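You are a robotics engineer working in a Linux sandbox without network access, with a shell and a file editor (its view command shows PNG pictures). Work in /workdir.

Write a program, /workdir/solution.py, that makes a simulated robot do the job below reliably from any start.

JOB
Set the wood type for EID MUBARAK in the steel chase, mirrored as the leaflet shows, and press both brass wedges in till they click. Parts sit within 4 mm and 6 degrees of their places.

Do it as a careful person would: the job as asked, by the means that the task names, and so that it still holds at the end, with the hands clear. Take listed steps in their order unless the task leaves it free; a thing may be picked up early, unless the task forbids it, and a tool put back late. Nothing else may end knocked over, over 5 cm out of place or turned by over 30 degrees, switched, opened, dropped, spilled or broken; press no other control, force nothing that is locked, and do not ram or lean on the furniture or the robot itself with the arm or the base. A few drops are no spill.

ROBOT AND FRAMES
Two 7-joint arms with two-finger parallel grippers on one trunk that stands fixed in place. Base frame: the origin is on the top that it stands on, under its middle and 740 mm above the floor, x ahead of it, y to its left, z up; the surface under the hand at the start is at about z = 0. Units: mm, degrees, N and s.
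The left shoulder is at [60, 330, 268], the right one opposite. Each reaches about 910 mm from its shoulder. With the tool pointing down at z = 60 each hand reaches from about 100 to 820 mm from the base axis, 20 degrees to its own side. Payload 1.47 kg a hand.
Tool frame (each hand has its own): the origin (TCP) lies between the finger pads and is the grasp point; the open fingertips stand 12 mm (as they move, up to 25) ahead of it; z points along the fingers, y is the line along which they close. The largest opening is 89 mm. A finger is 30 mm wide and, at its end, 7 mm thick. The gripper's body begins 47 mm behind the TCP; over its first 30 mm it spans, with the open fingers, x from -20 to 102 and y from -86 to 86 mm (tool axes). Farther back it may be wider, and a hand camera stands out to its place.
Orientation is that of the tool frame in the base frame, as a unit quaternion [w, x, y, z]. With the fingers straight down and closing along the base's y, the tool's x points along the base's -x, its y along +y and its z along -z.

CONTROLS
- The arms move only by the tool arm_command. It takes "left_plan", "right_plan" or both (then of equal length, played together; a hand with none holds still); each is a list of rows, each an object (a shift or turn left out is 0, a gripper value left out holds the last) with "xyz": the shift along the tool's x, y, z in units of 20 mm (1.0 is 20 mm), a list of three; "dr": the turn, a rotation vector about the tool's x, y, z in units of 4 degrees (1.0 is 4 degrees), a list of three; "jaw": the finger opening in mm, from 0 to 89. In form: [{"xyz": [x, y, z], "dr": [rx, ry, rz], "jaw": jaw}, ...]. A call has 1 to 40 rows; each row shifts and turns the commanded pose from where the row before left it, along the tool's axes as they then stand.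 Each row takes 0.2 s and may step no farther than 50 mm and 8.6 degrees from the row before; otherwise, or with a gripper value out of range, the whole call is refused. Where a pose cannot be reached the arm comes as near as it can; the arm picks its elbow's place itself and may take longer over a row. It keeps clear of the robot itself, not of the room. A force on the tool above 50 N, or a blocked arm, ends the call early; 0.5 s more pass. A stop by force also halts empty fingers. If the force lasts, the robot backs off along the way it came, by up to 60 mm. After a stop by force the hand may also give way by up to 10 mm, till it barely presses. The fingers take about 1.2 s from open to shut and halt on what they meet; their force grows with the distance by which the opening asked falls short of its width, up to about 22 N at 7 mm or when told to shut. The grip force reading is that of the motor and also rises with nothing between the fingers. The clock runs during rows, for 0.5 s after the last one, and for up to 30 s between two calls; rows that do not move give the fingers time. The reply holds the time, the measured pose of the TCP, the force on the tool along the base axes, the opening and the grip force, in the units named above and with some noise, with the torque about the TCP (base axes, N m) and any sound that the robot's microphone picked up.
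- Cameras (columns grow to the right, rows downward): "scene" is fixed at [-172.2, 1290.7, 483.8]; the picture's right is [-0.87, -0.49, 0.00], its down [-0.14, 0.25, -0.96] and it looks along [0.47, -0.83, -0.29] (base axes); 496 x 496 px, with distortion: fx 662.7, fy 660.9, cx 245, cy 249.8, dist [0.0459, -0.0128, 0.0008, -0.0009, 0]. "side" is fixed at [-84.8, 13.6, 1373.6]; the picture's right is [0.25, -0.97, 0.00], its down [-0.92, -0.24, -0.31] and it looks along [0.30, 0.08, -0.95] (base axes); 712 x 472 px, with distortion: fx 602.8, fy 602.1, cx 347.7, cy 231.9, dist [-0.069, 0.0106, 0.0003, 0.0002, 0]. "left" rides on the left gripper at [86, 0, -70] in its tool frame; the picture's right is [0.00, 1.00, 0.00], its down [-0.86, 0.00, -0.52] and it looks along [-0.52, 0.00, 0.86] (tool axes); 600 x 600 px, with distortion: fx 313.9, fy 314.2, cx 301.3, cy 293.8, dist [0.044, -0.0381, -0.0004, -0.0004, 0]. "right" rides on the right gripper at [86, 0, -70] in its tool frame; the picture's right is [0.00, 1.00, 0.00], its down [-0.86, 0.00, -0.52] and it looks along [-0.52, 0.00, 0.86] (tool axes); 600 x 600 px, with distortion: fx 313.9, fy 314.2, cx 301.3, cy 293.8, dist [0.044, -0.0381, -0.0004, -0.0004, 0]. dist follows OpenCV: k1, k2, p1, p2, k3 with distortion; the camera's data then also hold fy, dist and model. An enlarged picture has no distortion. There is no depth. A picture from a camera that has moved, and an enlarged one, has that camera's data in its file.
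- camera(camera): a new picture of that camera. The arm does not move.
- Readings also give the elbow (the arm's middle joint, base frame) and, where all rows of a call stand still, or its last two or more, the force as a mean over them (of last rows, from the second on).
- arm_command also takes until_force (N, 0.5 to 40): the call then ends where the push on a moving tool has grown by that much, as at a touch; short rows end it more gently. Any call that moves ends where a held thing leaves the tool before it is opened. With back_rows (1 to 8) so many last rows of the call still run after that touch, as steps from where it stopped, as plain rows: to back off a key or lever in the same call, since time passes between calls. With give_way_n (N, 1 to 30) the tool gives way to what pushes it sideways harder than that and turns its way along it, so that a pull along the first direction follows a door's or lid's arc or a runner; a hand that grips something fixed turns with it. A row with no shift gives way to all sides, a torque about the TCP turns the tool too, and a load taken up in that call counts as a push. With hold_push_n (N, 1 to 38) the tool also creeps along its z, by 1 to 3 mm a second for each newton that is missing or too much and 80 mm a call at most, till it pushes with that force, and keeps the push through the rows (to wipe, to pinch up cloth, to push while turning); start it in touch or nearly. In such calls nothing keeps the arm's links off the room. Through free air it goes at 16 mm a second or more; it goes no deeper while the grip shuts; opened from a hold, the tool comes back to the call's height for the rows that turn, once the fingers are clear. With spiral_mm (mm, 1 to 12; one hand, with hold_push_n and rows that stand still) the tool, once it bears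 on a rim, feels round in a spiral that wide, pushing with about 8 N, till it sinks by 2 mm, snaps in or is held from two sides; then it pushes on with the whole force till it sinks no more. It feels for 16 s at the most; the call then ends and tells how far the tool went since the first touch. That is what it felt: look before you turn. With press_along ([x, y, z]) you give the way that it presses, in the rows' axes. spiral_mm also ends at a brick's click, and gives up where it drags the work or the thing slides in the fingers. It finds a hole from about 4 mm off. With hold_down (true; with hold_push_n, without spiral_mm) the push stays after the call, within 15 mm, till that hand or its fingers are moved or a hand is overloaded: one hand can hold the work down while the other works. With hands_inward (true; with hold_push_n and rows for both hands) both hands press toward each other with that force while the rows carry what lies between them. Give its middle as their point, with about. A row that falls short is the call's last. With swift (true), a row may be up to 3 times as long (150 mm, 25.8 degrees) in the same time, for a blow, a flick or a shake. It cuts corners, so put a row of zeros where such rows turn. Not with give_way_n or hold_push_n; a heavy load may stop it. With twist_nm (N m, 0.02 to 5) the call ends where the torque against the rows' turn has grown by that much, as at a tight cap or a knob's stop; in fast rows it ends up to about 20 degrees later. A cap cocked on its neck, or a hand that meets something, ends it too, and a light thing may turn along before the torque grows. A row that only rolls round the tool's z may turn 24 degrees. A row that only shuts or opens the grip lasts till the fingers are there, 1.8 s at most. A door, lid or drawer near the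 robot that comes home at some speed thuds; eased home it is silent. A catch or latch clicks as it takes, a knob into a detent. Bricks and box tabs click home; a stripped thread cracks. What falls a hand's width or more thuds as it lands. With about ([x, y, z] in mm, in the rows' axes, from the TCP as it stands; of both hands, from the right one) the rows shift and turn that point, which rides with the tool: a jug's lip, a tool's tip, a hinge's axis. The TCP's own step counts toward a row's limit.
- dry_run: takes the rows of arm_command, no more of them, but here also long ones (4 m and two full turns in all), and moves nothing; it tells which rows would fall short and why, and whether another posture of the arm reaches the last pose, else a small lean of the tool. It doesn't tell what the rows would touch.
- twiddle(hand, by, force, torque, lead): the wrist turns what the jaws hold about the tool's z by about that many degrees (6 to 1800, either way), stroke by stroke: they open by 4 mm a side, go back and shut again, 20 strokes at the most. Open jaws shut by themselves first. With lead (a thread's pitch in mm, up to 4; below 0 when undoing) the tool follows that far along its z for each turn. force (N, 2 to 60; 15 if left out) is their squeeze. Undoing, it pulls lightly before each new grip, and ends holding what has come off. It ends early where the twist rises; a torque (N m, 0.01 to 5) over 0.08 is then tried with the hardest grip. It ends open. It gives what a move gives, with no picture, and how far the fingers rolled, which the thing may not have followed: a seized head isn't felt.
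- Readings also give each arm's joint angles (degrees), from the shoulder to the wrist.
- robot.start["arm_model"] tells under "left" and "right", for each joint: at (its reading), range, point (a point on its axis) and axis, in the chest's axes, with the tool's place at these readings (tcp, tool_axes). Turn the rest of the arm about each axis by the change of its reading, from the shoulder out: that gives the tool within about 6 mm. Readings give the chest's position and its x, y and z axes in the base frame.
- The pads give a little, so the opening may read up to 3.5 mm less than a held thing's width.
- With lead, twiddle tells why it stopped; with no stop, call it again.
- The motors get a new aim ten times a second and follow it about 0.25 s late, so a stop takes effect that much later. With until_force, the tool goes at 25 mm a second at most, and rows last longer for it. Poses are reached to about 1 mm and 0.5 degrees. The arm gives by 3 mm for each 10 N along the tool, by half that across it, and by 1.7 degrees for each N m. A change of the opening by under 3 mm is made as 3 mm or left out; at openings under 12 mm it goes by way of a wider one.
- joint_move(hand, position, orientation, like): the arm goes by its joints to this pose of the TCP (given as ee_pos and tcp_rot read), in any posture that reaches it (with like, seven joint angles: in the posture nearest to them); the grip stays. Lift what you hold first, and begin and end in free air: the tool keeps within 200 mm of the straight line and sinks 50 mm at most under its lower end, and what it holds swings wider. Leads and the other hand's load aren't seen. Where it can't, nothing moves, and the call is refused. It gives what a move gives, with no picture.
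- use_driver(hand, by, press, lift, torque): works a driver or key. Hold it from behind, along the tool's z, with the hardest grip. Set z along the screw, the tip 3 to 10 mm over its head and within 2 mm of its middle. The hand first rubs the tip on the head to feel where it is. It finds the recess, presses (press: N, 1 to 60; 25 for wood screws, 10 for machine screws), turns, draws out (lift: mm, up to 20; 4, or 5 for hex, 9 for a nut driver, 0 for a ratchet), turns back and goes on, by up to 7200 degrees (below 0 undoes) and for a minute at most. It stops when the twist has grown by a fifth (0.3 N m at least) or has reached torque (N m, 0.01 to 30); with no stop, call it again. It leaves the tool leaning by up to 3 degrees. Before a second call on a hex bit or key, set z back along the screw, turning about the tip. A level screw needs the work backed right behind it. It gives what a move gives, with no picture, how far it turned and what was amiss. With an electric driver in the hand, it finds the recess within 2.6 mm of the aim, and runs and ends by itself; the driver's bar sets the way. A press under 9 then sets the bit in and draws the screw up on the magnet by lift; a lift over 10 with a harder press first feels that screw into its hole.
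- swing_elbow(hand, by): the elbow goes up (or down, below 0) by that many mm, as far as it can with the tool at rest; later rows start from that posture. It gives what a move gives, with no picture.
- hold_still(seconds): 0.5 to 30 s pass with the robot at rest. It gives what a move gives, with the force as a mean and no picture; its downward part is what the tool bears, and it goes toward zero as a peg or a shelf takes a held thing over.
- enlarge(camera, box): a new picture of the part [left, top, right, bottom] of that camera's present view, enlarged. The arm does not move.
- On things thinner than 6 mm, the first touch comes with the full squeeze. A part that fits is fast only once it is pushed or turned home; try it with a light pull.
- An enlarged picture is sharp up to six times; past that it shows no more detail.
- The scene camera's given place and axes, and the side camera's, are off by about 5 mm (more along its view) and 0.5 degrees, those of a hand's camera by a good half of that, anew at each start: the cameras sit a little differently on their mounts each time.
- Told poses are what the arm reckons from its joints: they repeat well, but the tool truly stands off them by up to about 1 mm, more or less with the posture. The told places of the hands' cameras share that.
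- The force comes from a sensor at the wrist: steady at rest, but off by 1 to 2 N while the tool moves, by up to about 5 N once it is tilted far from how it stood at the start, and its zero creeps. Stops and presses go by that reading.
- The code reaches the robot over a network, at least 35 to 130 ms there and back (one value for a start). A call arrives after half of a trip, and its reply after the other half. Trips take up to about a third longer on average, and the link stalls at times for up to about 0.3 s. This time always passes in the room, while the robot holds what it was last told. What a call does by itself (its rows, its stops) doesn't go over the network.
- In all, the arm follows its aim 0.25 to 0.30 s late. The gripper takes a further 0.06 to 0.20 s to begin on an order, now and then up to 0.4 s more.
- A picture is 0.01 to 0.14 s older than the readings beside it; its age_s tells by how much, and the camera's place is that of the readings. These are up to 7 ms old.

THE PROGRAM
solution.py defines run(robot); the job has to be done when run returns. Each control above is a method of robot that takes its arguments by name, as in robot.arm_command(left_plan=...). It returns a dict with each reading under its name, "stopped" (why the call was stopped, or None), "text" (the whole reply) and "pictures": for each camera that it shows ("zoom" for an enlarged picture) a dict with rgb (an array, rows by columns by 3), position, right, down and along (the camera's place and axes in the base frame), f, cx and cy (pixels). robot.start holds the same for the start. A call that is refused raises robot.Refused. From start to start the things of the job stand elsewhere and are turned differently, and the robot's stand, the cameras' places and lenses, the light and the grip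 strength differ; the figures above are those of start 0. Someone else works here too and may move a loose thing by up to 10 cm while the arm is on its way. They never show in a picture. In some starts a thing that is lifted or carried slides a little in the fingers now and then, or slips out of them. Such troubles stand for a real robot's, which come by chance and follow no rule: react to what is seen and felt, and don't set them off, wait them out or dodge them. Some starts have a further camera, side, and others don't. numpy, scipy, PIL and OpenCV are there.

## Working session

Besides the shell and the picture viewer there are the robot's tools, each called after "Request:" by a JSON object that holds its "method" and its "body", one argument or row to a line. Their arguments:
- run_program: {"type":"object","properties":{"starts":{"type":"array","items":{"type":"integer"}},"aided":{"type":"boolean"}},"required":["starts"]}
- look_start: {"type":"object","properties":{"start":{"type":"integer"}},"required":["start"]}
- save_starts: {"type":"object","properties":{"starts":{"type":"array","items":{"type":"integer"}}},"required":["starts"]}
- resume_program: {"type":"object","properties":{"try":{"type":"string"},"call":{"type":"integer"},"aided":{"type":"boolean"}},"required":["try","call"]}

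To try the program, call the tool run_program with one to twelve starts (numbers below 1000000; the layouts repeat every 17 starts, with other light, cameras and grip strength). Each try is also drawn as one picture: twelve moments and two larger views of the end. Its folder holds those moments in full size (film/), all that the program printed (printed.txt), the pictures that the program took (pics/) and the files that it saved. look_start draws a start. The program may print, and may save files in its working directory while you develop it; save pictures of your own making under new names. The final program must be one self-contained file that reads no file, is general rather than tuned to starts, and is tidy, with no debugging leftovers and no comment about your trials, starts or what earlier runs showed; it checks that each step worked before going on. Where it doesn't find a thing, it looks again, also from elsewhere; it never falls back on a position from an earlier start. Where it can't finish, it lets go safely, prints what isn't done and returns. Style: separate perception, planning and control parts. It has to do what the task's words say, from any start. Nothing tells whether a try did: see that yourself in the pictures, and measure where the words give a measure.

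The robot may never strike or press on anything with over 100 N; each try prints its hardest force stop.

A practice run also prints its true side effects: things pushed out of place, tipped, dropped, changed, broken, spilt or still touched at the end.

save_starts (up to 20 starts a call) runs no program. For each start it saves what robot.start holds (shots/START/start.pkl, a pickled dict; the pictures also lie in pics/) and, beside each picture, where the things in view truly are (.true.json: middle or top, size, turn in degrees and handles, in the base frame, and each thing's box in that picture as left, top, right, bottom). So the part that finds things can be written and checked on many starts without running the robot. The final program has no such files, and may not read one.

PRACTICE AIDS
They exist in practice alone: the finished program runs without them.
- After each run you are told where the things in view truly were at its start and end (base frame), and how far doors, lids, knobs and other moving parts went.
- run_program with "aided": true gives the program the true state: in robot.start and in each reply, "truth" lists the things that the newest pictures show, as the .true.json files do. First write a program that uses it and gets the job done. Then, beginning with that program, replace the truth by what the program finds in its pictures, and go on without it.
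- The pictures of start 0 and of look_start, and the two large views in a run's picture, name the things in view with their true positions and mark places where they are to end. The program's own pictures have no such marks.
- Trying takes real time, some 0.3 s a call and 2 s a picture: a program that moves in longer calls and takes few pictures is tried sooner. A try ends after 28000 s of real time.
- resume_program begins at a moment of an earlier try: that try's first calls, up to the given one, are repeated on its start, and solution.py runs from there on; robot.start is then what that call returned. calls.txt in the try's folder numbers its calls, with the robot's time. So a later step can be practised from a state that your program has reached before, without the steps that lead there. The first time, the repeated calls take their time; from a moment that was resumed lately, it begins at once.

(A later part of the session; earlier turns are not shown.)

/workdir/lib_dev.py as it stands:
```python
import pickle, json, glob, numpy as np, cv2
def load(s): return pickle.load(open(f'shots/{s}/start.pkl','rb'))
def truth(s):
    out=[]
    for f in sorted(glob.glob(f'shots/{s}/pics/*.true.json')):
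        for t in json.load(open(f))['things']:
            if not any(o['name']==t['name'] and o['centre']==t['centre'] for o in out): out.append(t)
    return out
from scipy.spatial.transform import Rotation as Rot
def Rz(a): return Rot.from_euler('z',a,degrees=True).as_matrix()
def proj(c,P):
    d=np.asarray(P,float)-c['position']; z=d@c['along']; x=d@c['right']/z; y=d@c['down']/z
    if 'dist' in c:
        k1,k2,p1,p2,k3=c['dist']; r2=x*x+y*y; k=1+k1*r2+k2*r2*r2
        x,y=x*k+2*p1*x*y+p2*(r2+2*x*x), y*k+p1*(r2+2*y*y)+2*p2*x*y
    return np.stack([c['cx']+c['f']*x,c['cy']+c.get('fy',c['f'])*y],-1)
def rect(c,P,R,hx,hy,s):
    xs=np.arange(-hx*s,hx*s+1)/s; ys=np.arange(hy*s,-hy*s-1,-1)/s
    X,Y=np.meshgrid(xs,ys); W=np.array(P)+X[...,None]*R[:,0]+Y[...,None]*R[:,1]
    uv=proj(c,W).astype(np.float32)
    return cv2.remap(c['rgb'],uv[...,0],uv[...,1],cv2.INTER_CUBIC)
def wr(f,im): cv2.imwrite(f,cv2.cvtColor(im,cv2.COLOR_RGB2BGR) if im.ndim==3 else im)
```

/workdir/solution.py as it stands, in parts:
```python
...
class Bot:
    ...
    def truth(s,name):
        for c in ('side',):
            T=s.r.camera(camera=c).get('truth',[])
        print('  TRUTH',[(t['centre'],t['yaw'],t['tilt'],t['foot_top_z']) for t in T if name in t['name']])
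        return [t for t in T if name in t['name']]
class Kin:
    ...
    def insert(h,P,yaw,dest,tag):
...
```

View /workdir/pics/m1.png

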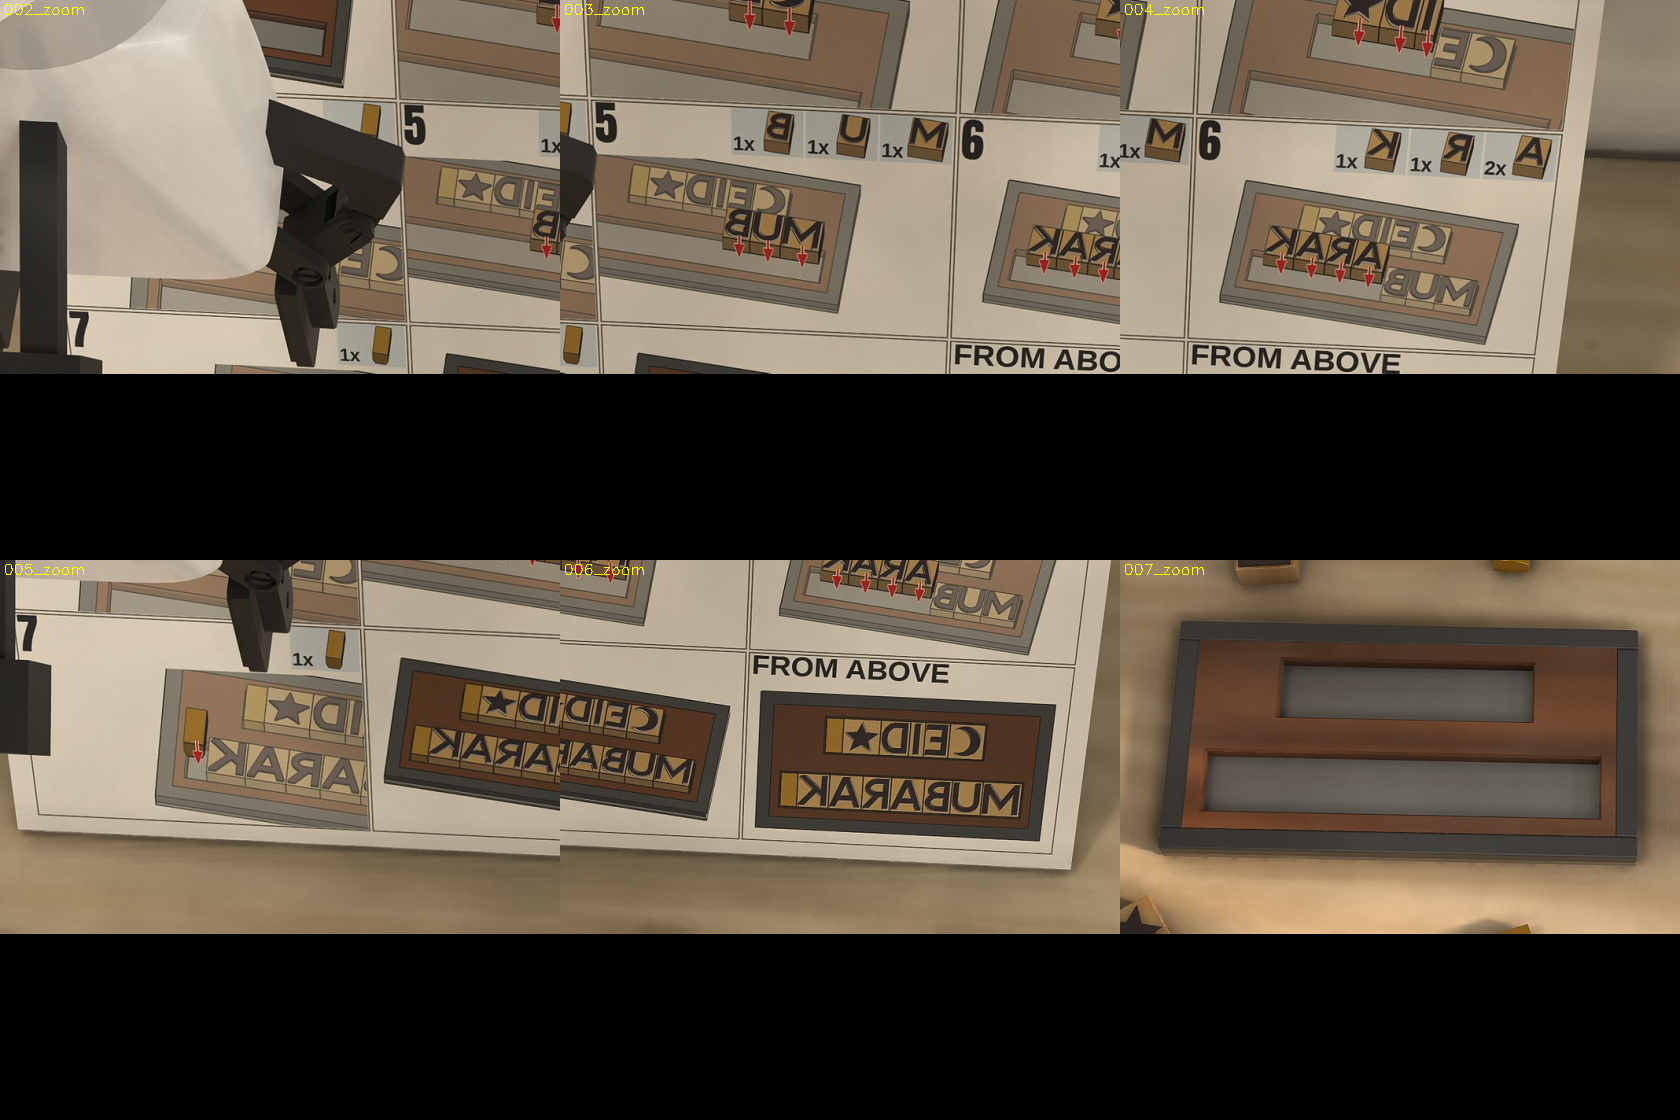

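```bash
mkdir -p /workdir/src; cd /workdir; cat > src/00_head.py <<'E'
"""Sets the mirrored wood type for EID MUBARAK in the chase and locks both lines with the wedges.

The file has five parts: the shapes of the things, perception, planning, control and the job.
Units are mm, degrees, N and s. A pose is a 4 x 4 matrix, in the base frame unless said otherwise.
"""
import itertools
from collections import namedtuple

import cv2
import numpy as np
from scipy.spatial import Delaunay
from scipy.spatial.transform import Rotation

# ======================================================================================
# Geometry, and the shapes of the things
# ======================================================================================

X, Y, Z = np.eye(3)
Box = namedtuple("Box", "pose half")


def unit(v):
    return v / np.maximum(np.linalg.norm(v, axis=-1, keepdims=True), 1e-9)


def pose_of(place=(0, 0, 0), axes=np.eye(3)):
    pose = np.eye(4)
    pose[:3, :3], pose[:3, 3] = axes, place
    return pose


def shift(x=0.0, y=0.0, z=0.0):
    return pose_of((x, y, z))


def turn(axis, angle):
    return pose_of(axes=Rotation.from_rotvec(np.multiply(axis, angle), degrees=True).as_matrix())


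def flat(x, y, z, yaw):
    return shift(x, y, z) @ turn(Z, yaw)


def inverse(pose):
    return pose_of(-pose[:3, :3].T @ pose[:3, 3], pose[:3, :3].T)


def apply(pose, points):
    return np.asarray(points) @ pose[:3, :3].T + pose[:3, 3]


def turn_vector(axes):
    return Rotation.from_matrix(axes[..., :3, :3]).as_rotvec(degrees=True)


def distance(a, b):
    return float(np.linalg.norm(a[:3, 3] - b[:3, 3]))


def angle_between(a, b):
    return float(np.linalg.norm(turn_vector(a[:3, :3].T @ b[:3, :3])))


def yaw_of(pose):
    return float(np.degrees(np.arctan2(pose[1, 0], pose[0, 0])))


def grid(*axes):
    return np.stack(np.meshgrid(*axes, indexing="ij"), -1).astype(float)


def corners(box):
    return apply(box.pose, grid(*[(-1, 1)] * 3).reshape(-1, 3) * box.half)


def box_distance(box, points):
    """Distance of points from a box; below zero inside it."""
    over = np.abs((points - box.pose[:3, 3]) @ box.pose[:3, :3]) - box.half
    return np.linalg.norm(np.maximum(over, 0), axis=-1) + np.minimum(over.max(-1), 0)


def rectangle(half_x, half_y, y=0.0):
    return [(half_x, y - half_y), (half_x, y + half_y), (-half_x, y + half_y), (-half_x, y - half_y)]


def arc(x, radius, start, end):
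    return [(x + radius * np.cos(a), radius * np.sin(a)) for a in np.radians(np.linspace(start, end, 21))]


def mirror_x(half):
    return half + [(-x, y) for x, y in half[::-1] if x]


def mirror_y(half):
    return half + [(x, -y) for x, y in half[::-1] if y]


# The raised faces of the type as they are to be seen from above: an outline, then its holes.
GLYPHS = {
    "crescent": [arc(-1.8, 14.6, -129, 129) + arc(-8.1, 11.6, 104, -104)[1:-1]],
    "star": [mirror_x([(0, 13.9), (4.2, 4.2), (14.7, 3.1), (6.8, -3.8), (9.1, -14.1), (0, -8.7)])],
    "E": [[(-9.5, 15), (9.5, 15), (9.5, -15), (-9.5, -15), (-9.5, -9.8), (4.3, -9.8), (4.3, -2), (-5.3, -2),
           (-5.3, 3.2), (4.3, 3.2), (4.3, 9.8), (-9.5, 9.8)]],
    "I": [rectangle(2.6, 15)],
    "D": [mirror_y([(11.5, 15), (-1.3, 15), (-5.3, 13.8), (-8.8, 10.2), (-10.9, 5.3), (-11.5, 0)]),
          mirror_y([(6.3, 9.8), (-0.3, 9.8), (-2.3, 9.3), (-4.4, 7.2), (-5.7, 4), (-6.3, 0)])],
    "M": [mirror_x([(0, -1.3), (10.9, 15), (16, 15), (16, -15), (10.8, -15), (10.8, 5), (0, -10.9)])],
    "U": [mirror_x([(0, -9.8), (3.2, -9), (5, -7.7), (6.5, -5.7), (7.1, -3.2), (7.1, 15), (12.3, 15),
                    (12.3, -3.9), (11.4, -8.1), (8.5, -12), (4.7, -14.2), (0, -15)])],
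    "B": [[(10.7, 15), (1, 15), (-2.6, 14.4), (-5.8, 12.6), (-8.1, 9.8), (-8.8, 6.1), (-8.1, 3.3), (-6.9, 1.5),
           (-8.1, 0.4), (-10.2, -2.8), (-10.7, -6.1), (-10, -9.5), (-7.6, -12.5), (-4.2, -14.4), (0.4, -15),
           (10.7, -15)],
          [(5.5, -1.9), (5.5, -9.8), (-0.4, -9.8), (-2.8, -9.3), (-5.1, -7.2), (-5.4, -5.5), (-4, -3), (-0.8, -1.8)],
          [(5.5, 9.8), (5.5, 3.4), (1.3, 3.3), (-2.3, 4.5), (-3.4, 6.4), (-2.1, 8.8), (1.3, 9.8)]],
    "A": [mirror_x([(3.1, 15), (13.5, -13), (13.5, -15), (8.7, -15), (6.1, -8.6)]), mirror_x([(0, 8), (4.2, -3.3)])],
    "R": [[(11.3, 15), (-0.1, 15), (-3.5, 14.4), (-6.8, 12.6), (-9.2, 9.7), (-10.2, 5.6), (-9.4, 2.4), (-6.9, -0.9),
           (-3.8, -3.1), (-11.2, -12.6), (-11.2, -15), (-6.3, -15), (2.7, -3.5), (6, -3.5), (6, -15), (11.3, -15)],
          [(6, 9.8), (6, 1.8), (0.2, 1.8), (-2.4, 2.5), (-4.6, 4.7), (-4.8, 6.1), (-3.4, 8.5), (0.2, 9.8)]],
    "K": [[(-11.6, 15), (-12.7, 13.5), (-0.8, 1.9), (-12.7, -12.5), (-12.7, -15), (-7.7, -15), (3.3, -2.1),
           (7.6, -5.9), (7.6, -15), (12.8, -15), (12.8, 15), (7.6, 15), (7.6, 1.8), (-6.7, 15)]],
}
RELIEF = 2.0
WIDTHS = {"crescent": 31.0, "E": 22.0, "I": 13.0, "D": 26.0, "star": 33.0, "M": 34.7, "U": 27.5, "B": 24.5,
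          "A": 30.0, "R": 25.0, "K": 28.4, "wedge": 15.0}
HALF = {kind: np.array([width / 2, 17.0, 10.5 if kind == "wedge" else 11.5]) for kind, width in WIDTHS.items()}
WEDGE_CORNERS = np.array([(side * x, y, z) for side in (-1, 1) for y in (-17, 17)
                          for x, z in ((7.5, 10.5), (7.5, -3.5), (5.5, -10.5))])

# The chase's frame lies on the table under its middle; x runs along the lines, toward their beginning.
CHASE_HALF = np.array([130.0, 68.0, 7.5])
CHASE_BED = (118.6, 56.3)
CHASE_FLOOR, CHASE_TOP = 5.0, 15.0
SLOT_HALF_WIDTH, CHAMFER = 17.6, 1.0
Line = namedtuple("Line", "y half_length kinds")
LINES = (Line(28.0, 71.1, ("crescent", "E", "I", "D", "star", "wedge")),
         Line(-28.0, 109.2, ("M", "U", "B", "A", "R", "A", "K", "wedge")))

BOARD_HALF = np.array([130.0, 67.5, 4.0])

# The leaflet's frame lies at the middle of its foot; the sheet leans back toward y.
LEAFLET_SIZE, LEAFLET_LEAN = (420.0, 310.0), 30.0
# Its print: left, right, bottom, top, and the brightness against the paper's.
LEAFLET_PRINT = ((-185, 185, 282, 300, 0.65), (-188, -82, 196, 245, 0.3), (-58, 62, 22, 88, 0.3),
                 (75, 195, 19, 83, 0.3), (-66, 50, 192, 238, 0.55), (78, 200, 190, 238, 0.55),
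                 (-172, -67, 98, 146, 0.55), (-66, 32, 110, 163, 0.55), (82, 188, 107, 162, 0.55),
                 (-150, -67, 15, 82, 0.55))
E
cat > src/10_perception.py <<'E'


# ======================================================================================
# Perception
# ======================================================================================

def brightness(rgb):
    return np.log(rgb.sum(-1) + 30)


def yellowness(rgb):
    """High on wood and brass, nil on the type's faces; shadows change it little."""
    return (rgb[..., 1] - rgb[..., 2]) / (rgb[..., 1] + rgb[..., 2] + 12)


def warmth(rgb):
    """High on wood, nil on steel and felt."""
    return (rgb[..., 0] - rgb[..., 2]) / (rgb[..., 0] + rgb[..., 2] + 12)


def woodiness(rgb):
    return np.log(np.maximum(rgb[..., 0] + rgb[..., 1] - 1.3 * rgb[..., 2], 0) + 25)


class Picture:
    """A picture with its camera. The blockers are boxes that hide what lies behind them."""

    def __init__(self, data, pose=None, blockers=()):
        self.rgb = data["rgb"].astype(np.float32)
        self.pose = self.told_pose(data) if pose is None else pose
        self.focal = np.array([data["f"], data.get("fy", data["f"])])
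        self.centre = np.array([data["cx"], data["cy"]])
        self.dist = data.get("dist", np.zeros(5))
        self.size = np.array(self.rgb.shape[1::-1])
        self.blockers = list(blockers)

    @staticmethod
    def told_pose(data):
        axes = np.column_stack([data["right"], data["down"], data["along"]])
        return pose_of(data["position"], Rotation.from_matrix(axes).as_matrix())

    @property
    def eye(self):
        return self.pose[:3, 3]

    def project(self, points):
        local = (points - self.eye) @ self.pose[:3, :3]
        depth = np.maximum(local[..., 2], 1e-3)
        x, y = local[..., 0] / depth, local[..., 1] / depth
        k1, k2, p1, p2, _ = self.dist
        r2 = np.minimum(x * x + y * y, 2.0)
        k = 1 + r2 * (k1 + k2 * r2)
        bent = np.stack([x * k + 2 * p1 * x * y + p2 * r2, y * k + 2 * p2 * x * y + p1 * r2], -1)
        return np.clip(bent * self.focal + self.centre, -1e4, 1e4)

    def sees(self, points, blockers=()):
        pixels = self.project(points)
        seen = ((pixels > 1) & (pixels < self.size - 2)).all(-1)
        for box in self.blockers + list(blockers):
            seen[seen] = ~hides(box, self.eye, points[seen])
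        return seen

    def colours(self, points, blur=0.0):
        """The colours seen at a two-dimensional array of points."""
        pixels = self.project(points).astype(np.float32)
        rgb = cv2.GaussianBlur(self.rgb, (0, 0), blur) if blur > 0.4 else self.rgb
        return cv2.remap(rgb, pixels, None, cv2.INTER_LINEAR, borderMode=cv2.BORDER_REPLICATE)

    def pixel_size(self, point):
        return max(abs((point - self.eye) @ self.pose[:3, 2]), 30) / self.focal[0]


def hides(box, eye, points):
    """Whether the box lies between the eye and each of the points."""
    start = (eye - box.pose[:3, 3]) @ box.pose[:3, :3]
    way = (points - eye) @ box.pose[:3, :3] + 1e-9
    a, b = (-box.half - start) / way, (box.half - start) / way
    return np.maximum(np.minimum(a, b).max(-1), 0) < np.minimum(np.maximum(a, b).min(-1), 1)


# ---- Fitting the edges of a shape to pictures ----

def along_outline(outline, spacing, solid_inside=True):
    """Points and tangents round a polygon, running so that the solid is on their left."""
    a = np.array(outline, float)
    b = np.roll(a, -1, 0)
    if ((a[:, 0] * b[:, 1] - a[:, 1] * b[:, 0]).sum() > 0) != solid_inside:
        a, b = b, a
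    return along_edges(np.pad(a, ((0, 0), (0, 1))), np.pad(b, ((0, 0), (0, 1))), spacing)


def along_edges(starts, ends, spacing):
    counts = np.maximum(np.round(np.linalg.norm(ends - starts, axis=1) / spacing), 1).astype(int)
    points = [a + np.outer((np.arange(n) + 0.75) / (n + 0.5), b - a) for a, b, n in zip(starts, ends, counts)]
    return np.vstack(points), np.repeat(unit(ends - starts), counts, 0)


class Walls:
    """Upright walls between two colours. Each has an outline, whether the solid lies inside that, the
    profile (outward, z) of its side, and 1 if the colour's measure rises away from the solid, else -1."""

    def __init__(self, measure, step, spacing, walls):
        self.measure, self.step = measure, step
        rims, tangents, signs = [], [], []
        for outline, solid_inside, profile, sign in walls:
            points, tangent = along_outline(outline, spacing, solid_inside)
            profile = list(profile) + [profile[0]] * (3 - len(profile))
            rims.append(np.stack([points + out * np.cross(tangent, Z) + z * Z for out, z in profile], 1))
            tangents.append(tangent)
            signs.append(np.full(len(points), sign))
        self.rims, self.tangents, self.signs = map(np.concatenate, (rims, tangents, signs))

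    def edges(self, eye):
        """Of each wall, the rim that bounds the solid as seen from the eye."""
        rays = unit(self.rims - eye)
        outward = np.cross(rays[:, 0], self.tangents)
        outermost = np.einsum("nki,ni->nk", rays, outward).argmax(1)
        return self.rims[np.arange(len(rays)), outermost], self.tangents, self.signs


class Silhouette:
    """A convex body whose colour's measure is higher than that of its surroundings."""

    def __init__(self, measure, step, spacing, vertices):
        self.measure, self.step, self.spacing, self.vertices = measure, step, spacing, vertices

    def edges(self, eye):
        ahead = unit(-eye)
        right = unit(np.cross(ahead, np.eye(3)[np.abs(ahead).argmin()]))
        rays = self.vertices - eye
        seen = np.column_stack([rays @ right, rays @ np.cross(right, ahead)]) / (rays @ ahead)[:, None]
        ring = self.vertices[cv2.convexHull(seen.astype(np.float32) * 1e3, returnPoints=False).ravel()]
        points, tangents = along_edges(ring, np.roll(ring, -1, 0), self.spacing)
        return points, tangents, np.full(len(points), -1)


SHAPES = {kind: Walls(yellowness, 0.08, 1.5, [(outline, i == 0, [(0, 11.5), (0, 11.5 - RELIEF)], 1)
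                                              for i, outline in enumerate(outlines)])
          for kind, outlines in GLYPHS.items()}
SHAPES["wedge"] = Silhouette(yellowness, 0.2, 1.2, WEDGE_CORNERS)
SHAPES["board"] = Walls(warmth, 0.1, 8, [(rectangle(*BOARD_HALF[:2]), True, [(0, 8)], 1)])
SHAPES["chase"] = Walls(warmth, 0.1, 3.5, [
    (rectangle(*CHASE_HALF[:2]), True, [(0, CHASE_TOP), (0, 0)], 1),
    (rectangle(*CHASE_BED), True, [(0, CHASE_TOP)], -1),
    *[(rectangle(line.half_length, SLOT_HALF_WIDTH, line.y), False,
       [(-CHAMFER, CHASE_TOP), (0, CHASE_TOP - CHAMFER), (0, CHASE_FLOOR)], -1) for line in LINES]])

Fit = namedtuple("Fit", "pose hits seen error")
Edges = namedtuple("Edges", "points normals offsets weights")
LEVEL = (30, 30, 0.05, 0.02, 0.02, 30)
NEAR_LEVEL = (30, 30, 1.0, 0.3, 0.3, 30)
FREE = (30, 30, 8, 15, 15, 30)


def find_edges(picture, shape, pose, reach, blockers):
    """For the shape's edge points in view: how far across them the picture shows such an edge."""
    points, tangents, signs = shape.edges(apply(inverse(pose), picture.eye))
    points, tangents = apply(pose, points), tangents @ pose[:3, :3].T
    seen = picture.sees(points, blockers)
    points, tangents, signs = points[seen], tangents[seen], signs[seen]
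    normals = unit(np.cross(points - picture.eye, tangents))
    if not len(points):
        return Edges(points, normals, np.zeros(0), np.zeros(0))
    step = max(reach / 8, 0.55 * picture.pixel_size(pose[:3, 3]))
    count = int(np.ceil(reach / step)) + 4
    across = points[:, None] + normals[:, None] * (np.arange(-count, count + 1) * step)[:, None]
    rgb = sum(picture.colours(across + tangents[:, None] * side) for side in (-0.4, 0, 0.4)) / 3
    before, after = (rgb[:, :-6] + rgb[:, 1:-5]) / 2, (rgb[:, 5:-1] + rgb[:, 6:]) / 2
    contrast = signs[:, None] * (shape.measure(after) - shape.measure(before)) / shape.step
    slope = np.linalg.norm(rgb[:, 4:-2] - rgb[:, 2:-4] + (rgb[:, 5:-1] - rgb[:, 1:-5]) / 2, axis=-1)
    response = slope * np.clip(contrast, 0, 1)
    places = np.arange(3 - count, count - 2) * step
    best = (response * np.exp(-0.5 * (places / max(reach, 2 * step)) ** 2))[:, 1:-1].argmax(1) + 1
    rows = np.arange(len(best))
    a, b, c = (response[rows, best + k] for k in (-1, 0, 1))
    offsets = places[best] + step * np.clip((a - c) / np.minimum(2 * (a - 2 * b + c), -1e-6), -1, 1)
    return Edges(points, normals, offsets, np.clip(2 * contrast[rows, best] - 0.5, 0, 1))


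def fit(pictures, shape, guess, spread, reach=3.0, blockers=(), axes=np.eye(3)):
    """Moves the shape from the guess onto its edges in the pictures. The spread tells how far the
    guess may be off along and about the axes."""
    pose, spread = guess, np.array(spread, float)
    pixel = min(picture.pixel_size(guess[:3, 3]) for picture in pictures)
    finest = max(0.6, 1.5 * pixel)
    for span in [reach] * 2 + list(np.geomspace(max(reach, finest), finest, 5)[1:]) + [finest]:
        found = [find_edges(picture, shape, pose, span, blockers) for picture in pictures]
        points, normals, offsets, weights = map(np.concatenate, zip(*found))
        if weights.sum() < 8:
            return Fit(guess, 0.0, len(weights), np.inf)
        rows = np.hstack([normals @ axes, np.radians(np.cross(points - pose[:3, 3], normals) @ axes)])
        so_far = np.r_[(pose[:3, 3] - guess[:3, 3]) @ axes, turn_vector(pose @ guess.T) @ axes]
        change = np.zeros(6)
        for _ in range(3):
            trust = weights / (1 + ((offsets - rows @ change) / (0.35 * span)) ** 2) ** 2 / (0.6 * span) ** 2
            change = np.linalg.solve((rows.T * trust) @ rows + np.diag(spread ** -2),
                                     (rows.T * trust) @ offsets - so_far * spread ** -2)
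        pose = pose_of(pose[:3, 3] + axes @ change[:3], turn(axes @ change[3:], 1)[:3, :3] @ pose[:3, :3])
    left = np.abs(offsets - rows @ change)
    hits = float(np.sum(weights * np.exp(-(left / (0.75 * finest)) ** 4)))
    return Fit(pose, hits, len(weights), float(np.mean(np.minimum(left + finest * (1 - weights), finest))))


def share(found):
    """The part of a fitted shape's edges in view that the pictures bear out."""
    return found.hits / max(found.seen, 25)
E
cat > dev/mk.py <<'E'
import glob,sys
def source(extra=()):
    return ''.join(open(f).read() for f in sorted(glob.glob('/workdir/src/*.py'))+list(extra))
if __name__=='__main__':
    open('/workdir/solution.py','w').write(source(sys.argv[1:]))
E
cat > dev/common.py <<'E'
import sys,pickle,glob,json,time; sys.path[:0]=['/workdir','/workdir/dev']
import mk
open('/tmp/sol.py','w').write(mk.source()); sys.path.insert(0,'/tmp')
from sol import *
import sol
from lib_dev import load,truth,wr
np.set_printoptions(suppress=True,precision=2,linewidth=200)
def kind_of(n):
    w=n.split()
    return 'wedge' if 'wedge' in n else 'chase' if 'chase' in n else 'board' if 'board' in n else 'leaflet' if 'leaflet' in n else w[1].upper() if w[0]=='letter' else w[0]
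def tpose(t):
    k=kind_of(t['name']); c=t['centre']
    if k in('chase','board'): return flat(c[0],c[1],0,t['yaw'])
    if k=='wedge': return flat(c[0],c[1],t['foot_top_z'][0]+7.5,t['yaw'])@turn(Y,-90) if t['tilt']>45 else flat(c[0],c[1],t['foot_top_z'][0]+10.5,t['yaw'])
    return flat(c[0],c[1],sum(t['foot_top_z'])/2,t['yaw'])
def draw(pic,items,k=1):
    im=cv2.resize(pic.rgb.astype(np.uint8),None,fx=k,fy=k,interpolation=cv2.INTER_CUBIC)
    for shape,pose,col in items:
        p,_,_=shape.edges(apply(inverse(pose),pic.eye)); p=apply(pose,p); p=p[pic.sees(p)]
        for u in (pic.project(p)+.5)*k-.5: cv2.circle(im,(int(u[0]*16),int(u[1]*16)),16,col,-1,cv2.LINE_AA,4)
    return im
def tile(ims,n,sz,labels=None):
    out=[]
    for i,im in enumerate(ims):
        k=sz/max(im.shape[:2]); im=cv2.resize(im,None,fx=k,fy=k,interpolation=cv2.INTER_AREA if k<1 else cv2.INTER_CUBIC)
        c=np.zeros((sz,sz,3),np.uint8); c[:im.shape[0],:im.shape[1]]=im[:sz,:sz]
        if labels: cv2.putText(c,str(labels[i]),(3,14),0,0.45,(0,255,255),1)
        out.append(c)
    while len(out)%n: out.append(out[0]*0)
    return np.vstack([np.hstack(out[i:i+n]) for i in range(0,len(out),n)])
def pk(f): return pickle.load(open(f,'rb'))
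def show(p): return f'{p[:3,3]} yaw {yaw_of(p):.1f} z {p[:3,2]}'
E
cat > dev/p1.py <<'E'
from common import *
T=truth(3); B=[t for t in T if 'block' in t['name']]
ims=[]
for i,t in enumerate(B):
    k=kind_of(t['name'])
    for suf in ('','_full'):
        P=Picture(pk(f'runs/005_start3/b{i+1}{suf}.pkl')); t0=time.time()
        f=fit([P],SHAPES[k],tpose(t)@flat(1,-1,0,4),FREE,4.)
        print(k,suf,f.pose[:3,3]-tpose(t)[:3,3],turn_vector(f.pose@tpose(t).T),round(share(f),2),f.seen,round(f.error,3),t['tilt'],round(time.time()-t0,3))
        if not suf: ims.append(draw(P,[(SHAPES[k],f.pose,(0,255,0))]))
t=[t for t in T if 'chase' in t['name']][0]
for i in range(4):
  for suf in ('','_full'):
    P=Picture(pk(f'runs/005_start3/c{i}{suf}.pkl')); t0=time.time()
    f=fit([P],SHAPES['chase'],tpose(t),FREE,6.); print('chase',suf,f.pose[:3,3]-tpose(t)[:3,3],turn_vector(f.pose@tpose(t).T),round(share(f),2),f.seen,round(f.error,3),round(time.time()-t0,3))
    if not suf: ims.append(draw(P,[(SHAPES['chase'],f.pose,(0,255,0))]))
for i in range(4):
    P=Picture(pk(f'runs/004_start3/w{i}.pkl'))
    for yaw in (21,201):
        g=flat(212,-62,7.5,yaw)@turn(Y,-90); f=fit([P],SHAPES['wedge'],g,FREE,5.); print('wedge',yaw,f.pose[:3,3]-g[:3,3],turn_vector(f.pose@g.T),round(share(f),2),f.seen,round(f.error,3))
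        if yaw==21: ims.append(draw(P,[(SHAPES['wedge'],f.pose,(0,255,0))]))
wr('pics/a.png',tile(ims,5,360))
E
python3 dev/p1.py
```

```text
crescent  [-0.84  0.11  0.82] [-2.8  -0.39 -0.13] 1.0 60 0.044 0 0.006
crescent _full [-0.89  0.71  0.11] [1.75 0.03 0.34] 0.91 60 0.169 0 0.005
E  [-0.95  0.54  2.38] [1.59 0.86 0.18] 1.0 94 0.034 0 0.006
E _full [-1.29 -0.3   0.38] [-0.25 -0.24  0.04] 0.99 94 0.078 0 0.005
I  [ 1.94 -0.69 -0.94] [0.09 0.08 0.01] 1.0 46 0.011 0 0.005
I _full [ 1.83 -0.54 -2.91] [ 3.33 -0.97  0.09] 1.0 46 0.053 0 0.004
D  [-0.18  0.44  2.36] [-0.61 -1.22  0.08] 1.0 103 0.02 0 0.006
D _full [0.01 0.48 1.13] [-0.59 -0.73  0.08] 1.0 103 0.078 0 0.005
star  [-1.36  0.77  1.22] [1.4  0.56 0.4 ] 1.0 70 0.049 0 0.005
star _full [-1.79  0.66 -2.05] [1.38 1.45 0.44] 0.89 70 0.147 0 0.005
M  [ 1.63 -0.95 -1.12] [-0.77  0.94  0.03] 1.0 130 0.052 0 0.007
M _full [ 1.43 -1.33 -2.38] [-0.62  0.98 -0.02] 0.98 130 0.129 0 0.006
U  [-1.22  0.93  1.78] [ 0.08 -0.59  0.27] 1.0 94 0.042 0 0.006
U _full [-1.53  0.99 -0.45] [0.77 1.73 0.42] 1.0 94 0.079 0 0.005
B  [ 2.11 -0.62 -0.47] [-0.17  0.21  0.08] 0.99 102 0.062 0 0.006
B _full [ 1.61 -0.67 -2.37] [-0.78  0.96  0.01] 0.99 102 0.106 0 0.005
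A  [ 2.61 -1.07 -0.87] [ 0.96 -0.47  0.16] 1.0 92 0.056 0 0.006
A _full [ 2.03 -0.24 -2.84] [ 3.75 -2.05  0.38] 0.99 92 0.088 0 0.005
R  [-2.38  0.49  1.27] [-1.54 -0.49  0.08] 0.99 107 0.058 0 0.006
R _full [-2.37  0.33 -0.65] [-0.24  0.03  0.1 ] 0.99 107 0.092 0 0.006
A  [ 2.8  -1.71 -1.08] [-1.71  1.86 -0.02] 1.0 92 0.054 0 0.006
A _full [ 1.83 -0.59 -3.21] [0.18 0.44 0.11] 0.98 92 0.113 0 0.005
K  [-2.09  0.39  1.12] [1.86 0.93 0.23] 0.99 101 0.089 0 0.006
K _full [-2.17 -1.04 -1.88] [-3.88 -2.02 -0.13] 1.0 101 0.092 0 0.005
chase  [-0.84  0.51  0.53] [ 0.2  -0.09  0.09] 0.92 672 0.159 0.018
chase _full [-1.04  0.24  0.42] [ 0.26 -0.07  0.04] 0.96 672 0.196 0.018
chase  [-0.67 -0.1   1.01] [ 0.11 -0.18 -0.02] 0.91 280 0.143 0.012
chase _full [-0.86 -0.1   0.74] [ 0.16 -0.13 -0.02] 0.97 538 0.15 0.015
chase  [-0.48  0.78  1.05] [ 0.05 -0.18  0.14] 0.88 277 0.169 0.011
chase _full [-1.12  0.85  0.43] [ 0.07 -0.07  0.15] 0.98 532 0.148 0.015
chase  [-0.75  0.26  1.72] [ 0.1  -0.3   0.05] 0.98 303 0.121 0.011
chase _full [-0.53  0.14  1.  ] [ 0.17 -0.17  0.02] 0.87 672 0.245 0.018
wedge 21 [ 0.02  0.53 -1.53] [ 6.71 -1.54  0.34] 0.98 116 0.081
wedge 201 [-0.13  0.5  -2.56] [ 7.11 -1.38  0.32] 0.94 110 0.096
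wedge 21 [ 1.89 -0.21 -3.24] [1.23 0.53 0.11] 0.9 113 0.107
wedge 201 [ 0.3   0.01 -1.37] [ 1.82 -0.16  0.08] 0.8 113 0.171
wedge 21 [ 2.07 -1.6  -3.79] [-3.47  2.06 -0.34] 0.97 113 0.105
wedge 201 [ 2.24 -2.01 -5.3 ] [-0.78  1.67 -0.36] 0.78 113 0.181
wedge 21 [ 1.21 -1.48 -2.1 ] [-1.11  0.91 -0.32] 0.93 113 0.101
wedge 201 [ 0.99 -0.49 -0.06] [-5.44  1.62 -0.24] 0.76 113 0.212
```

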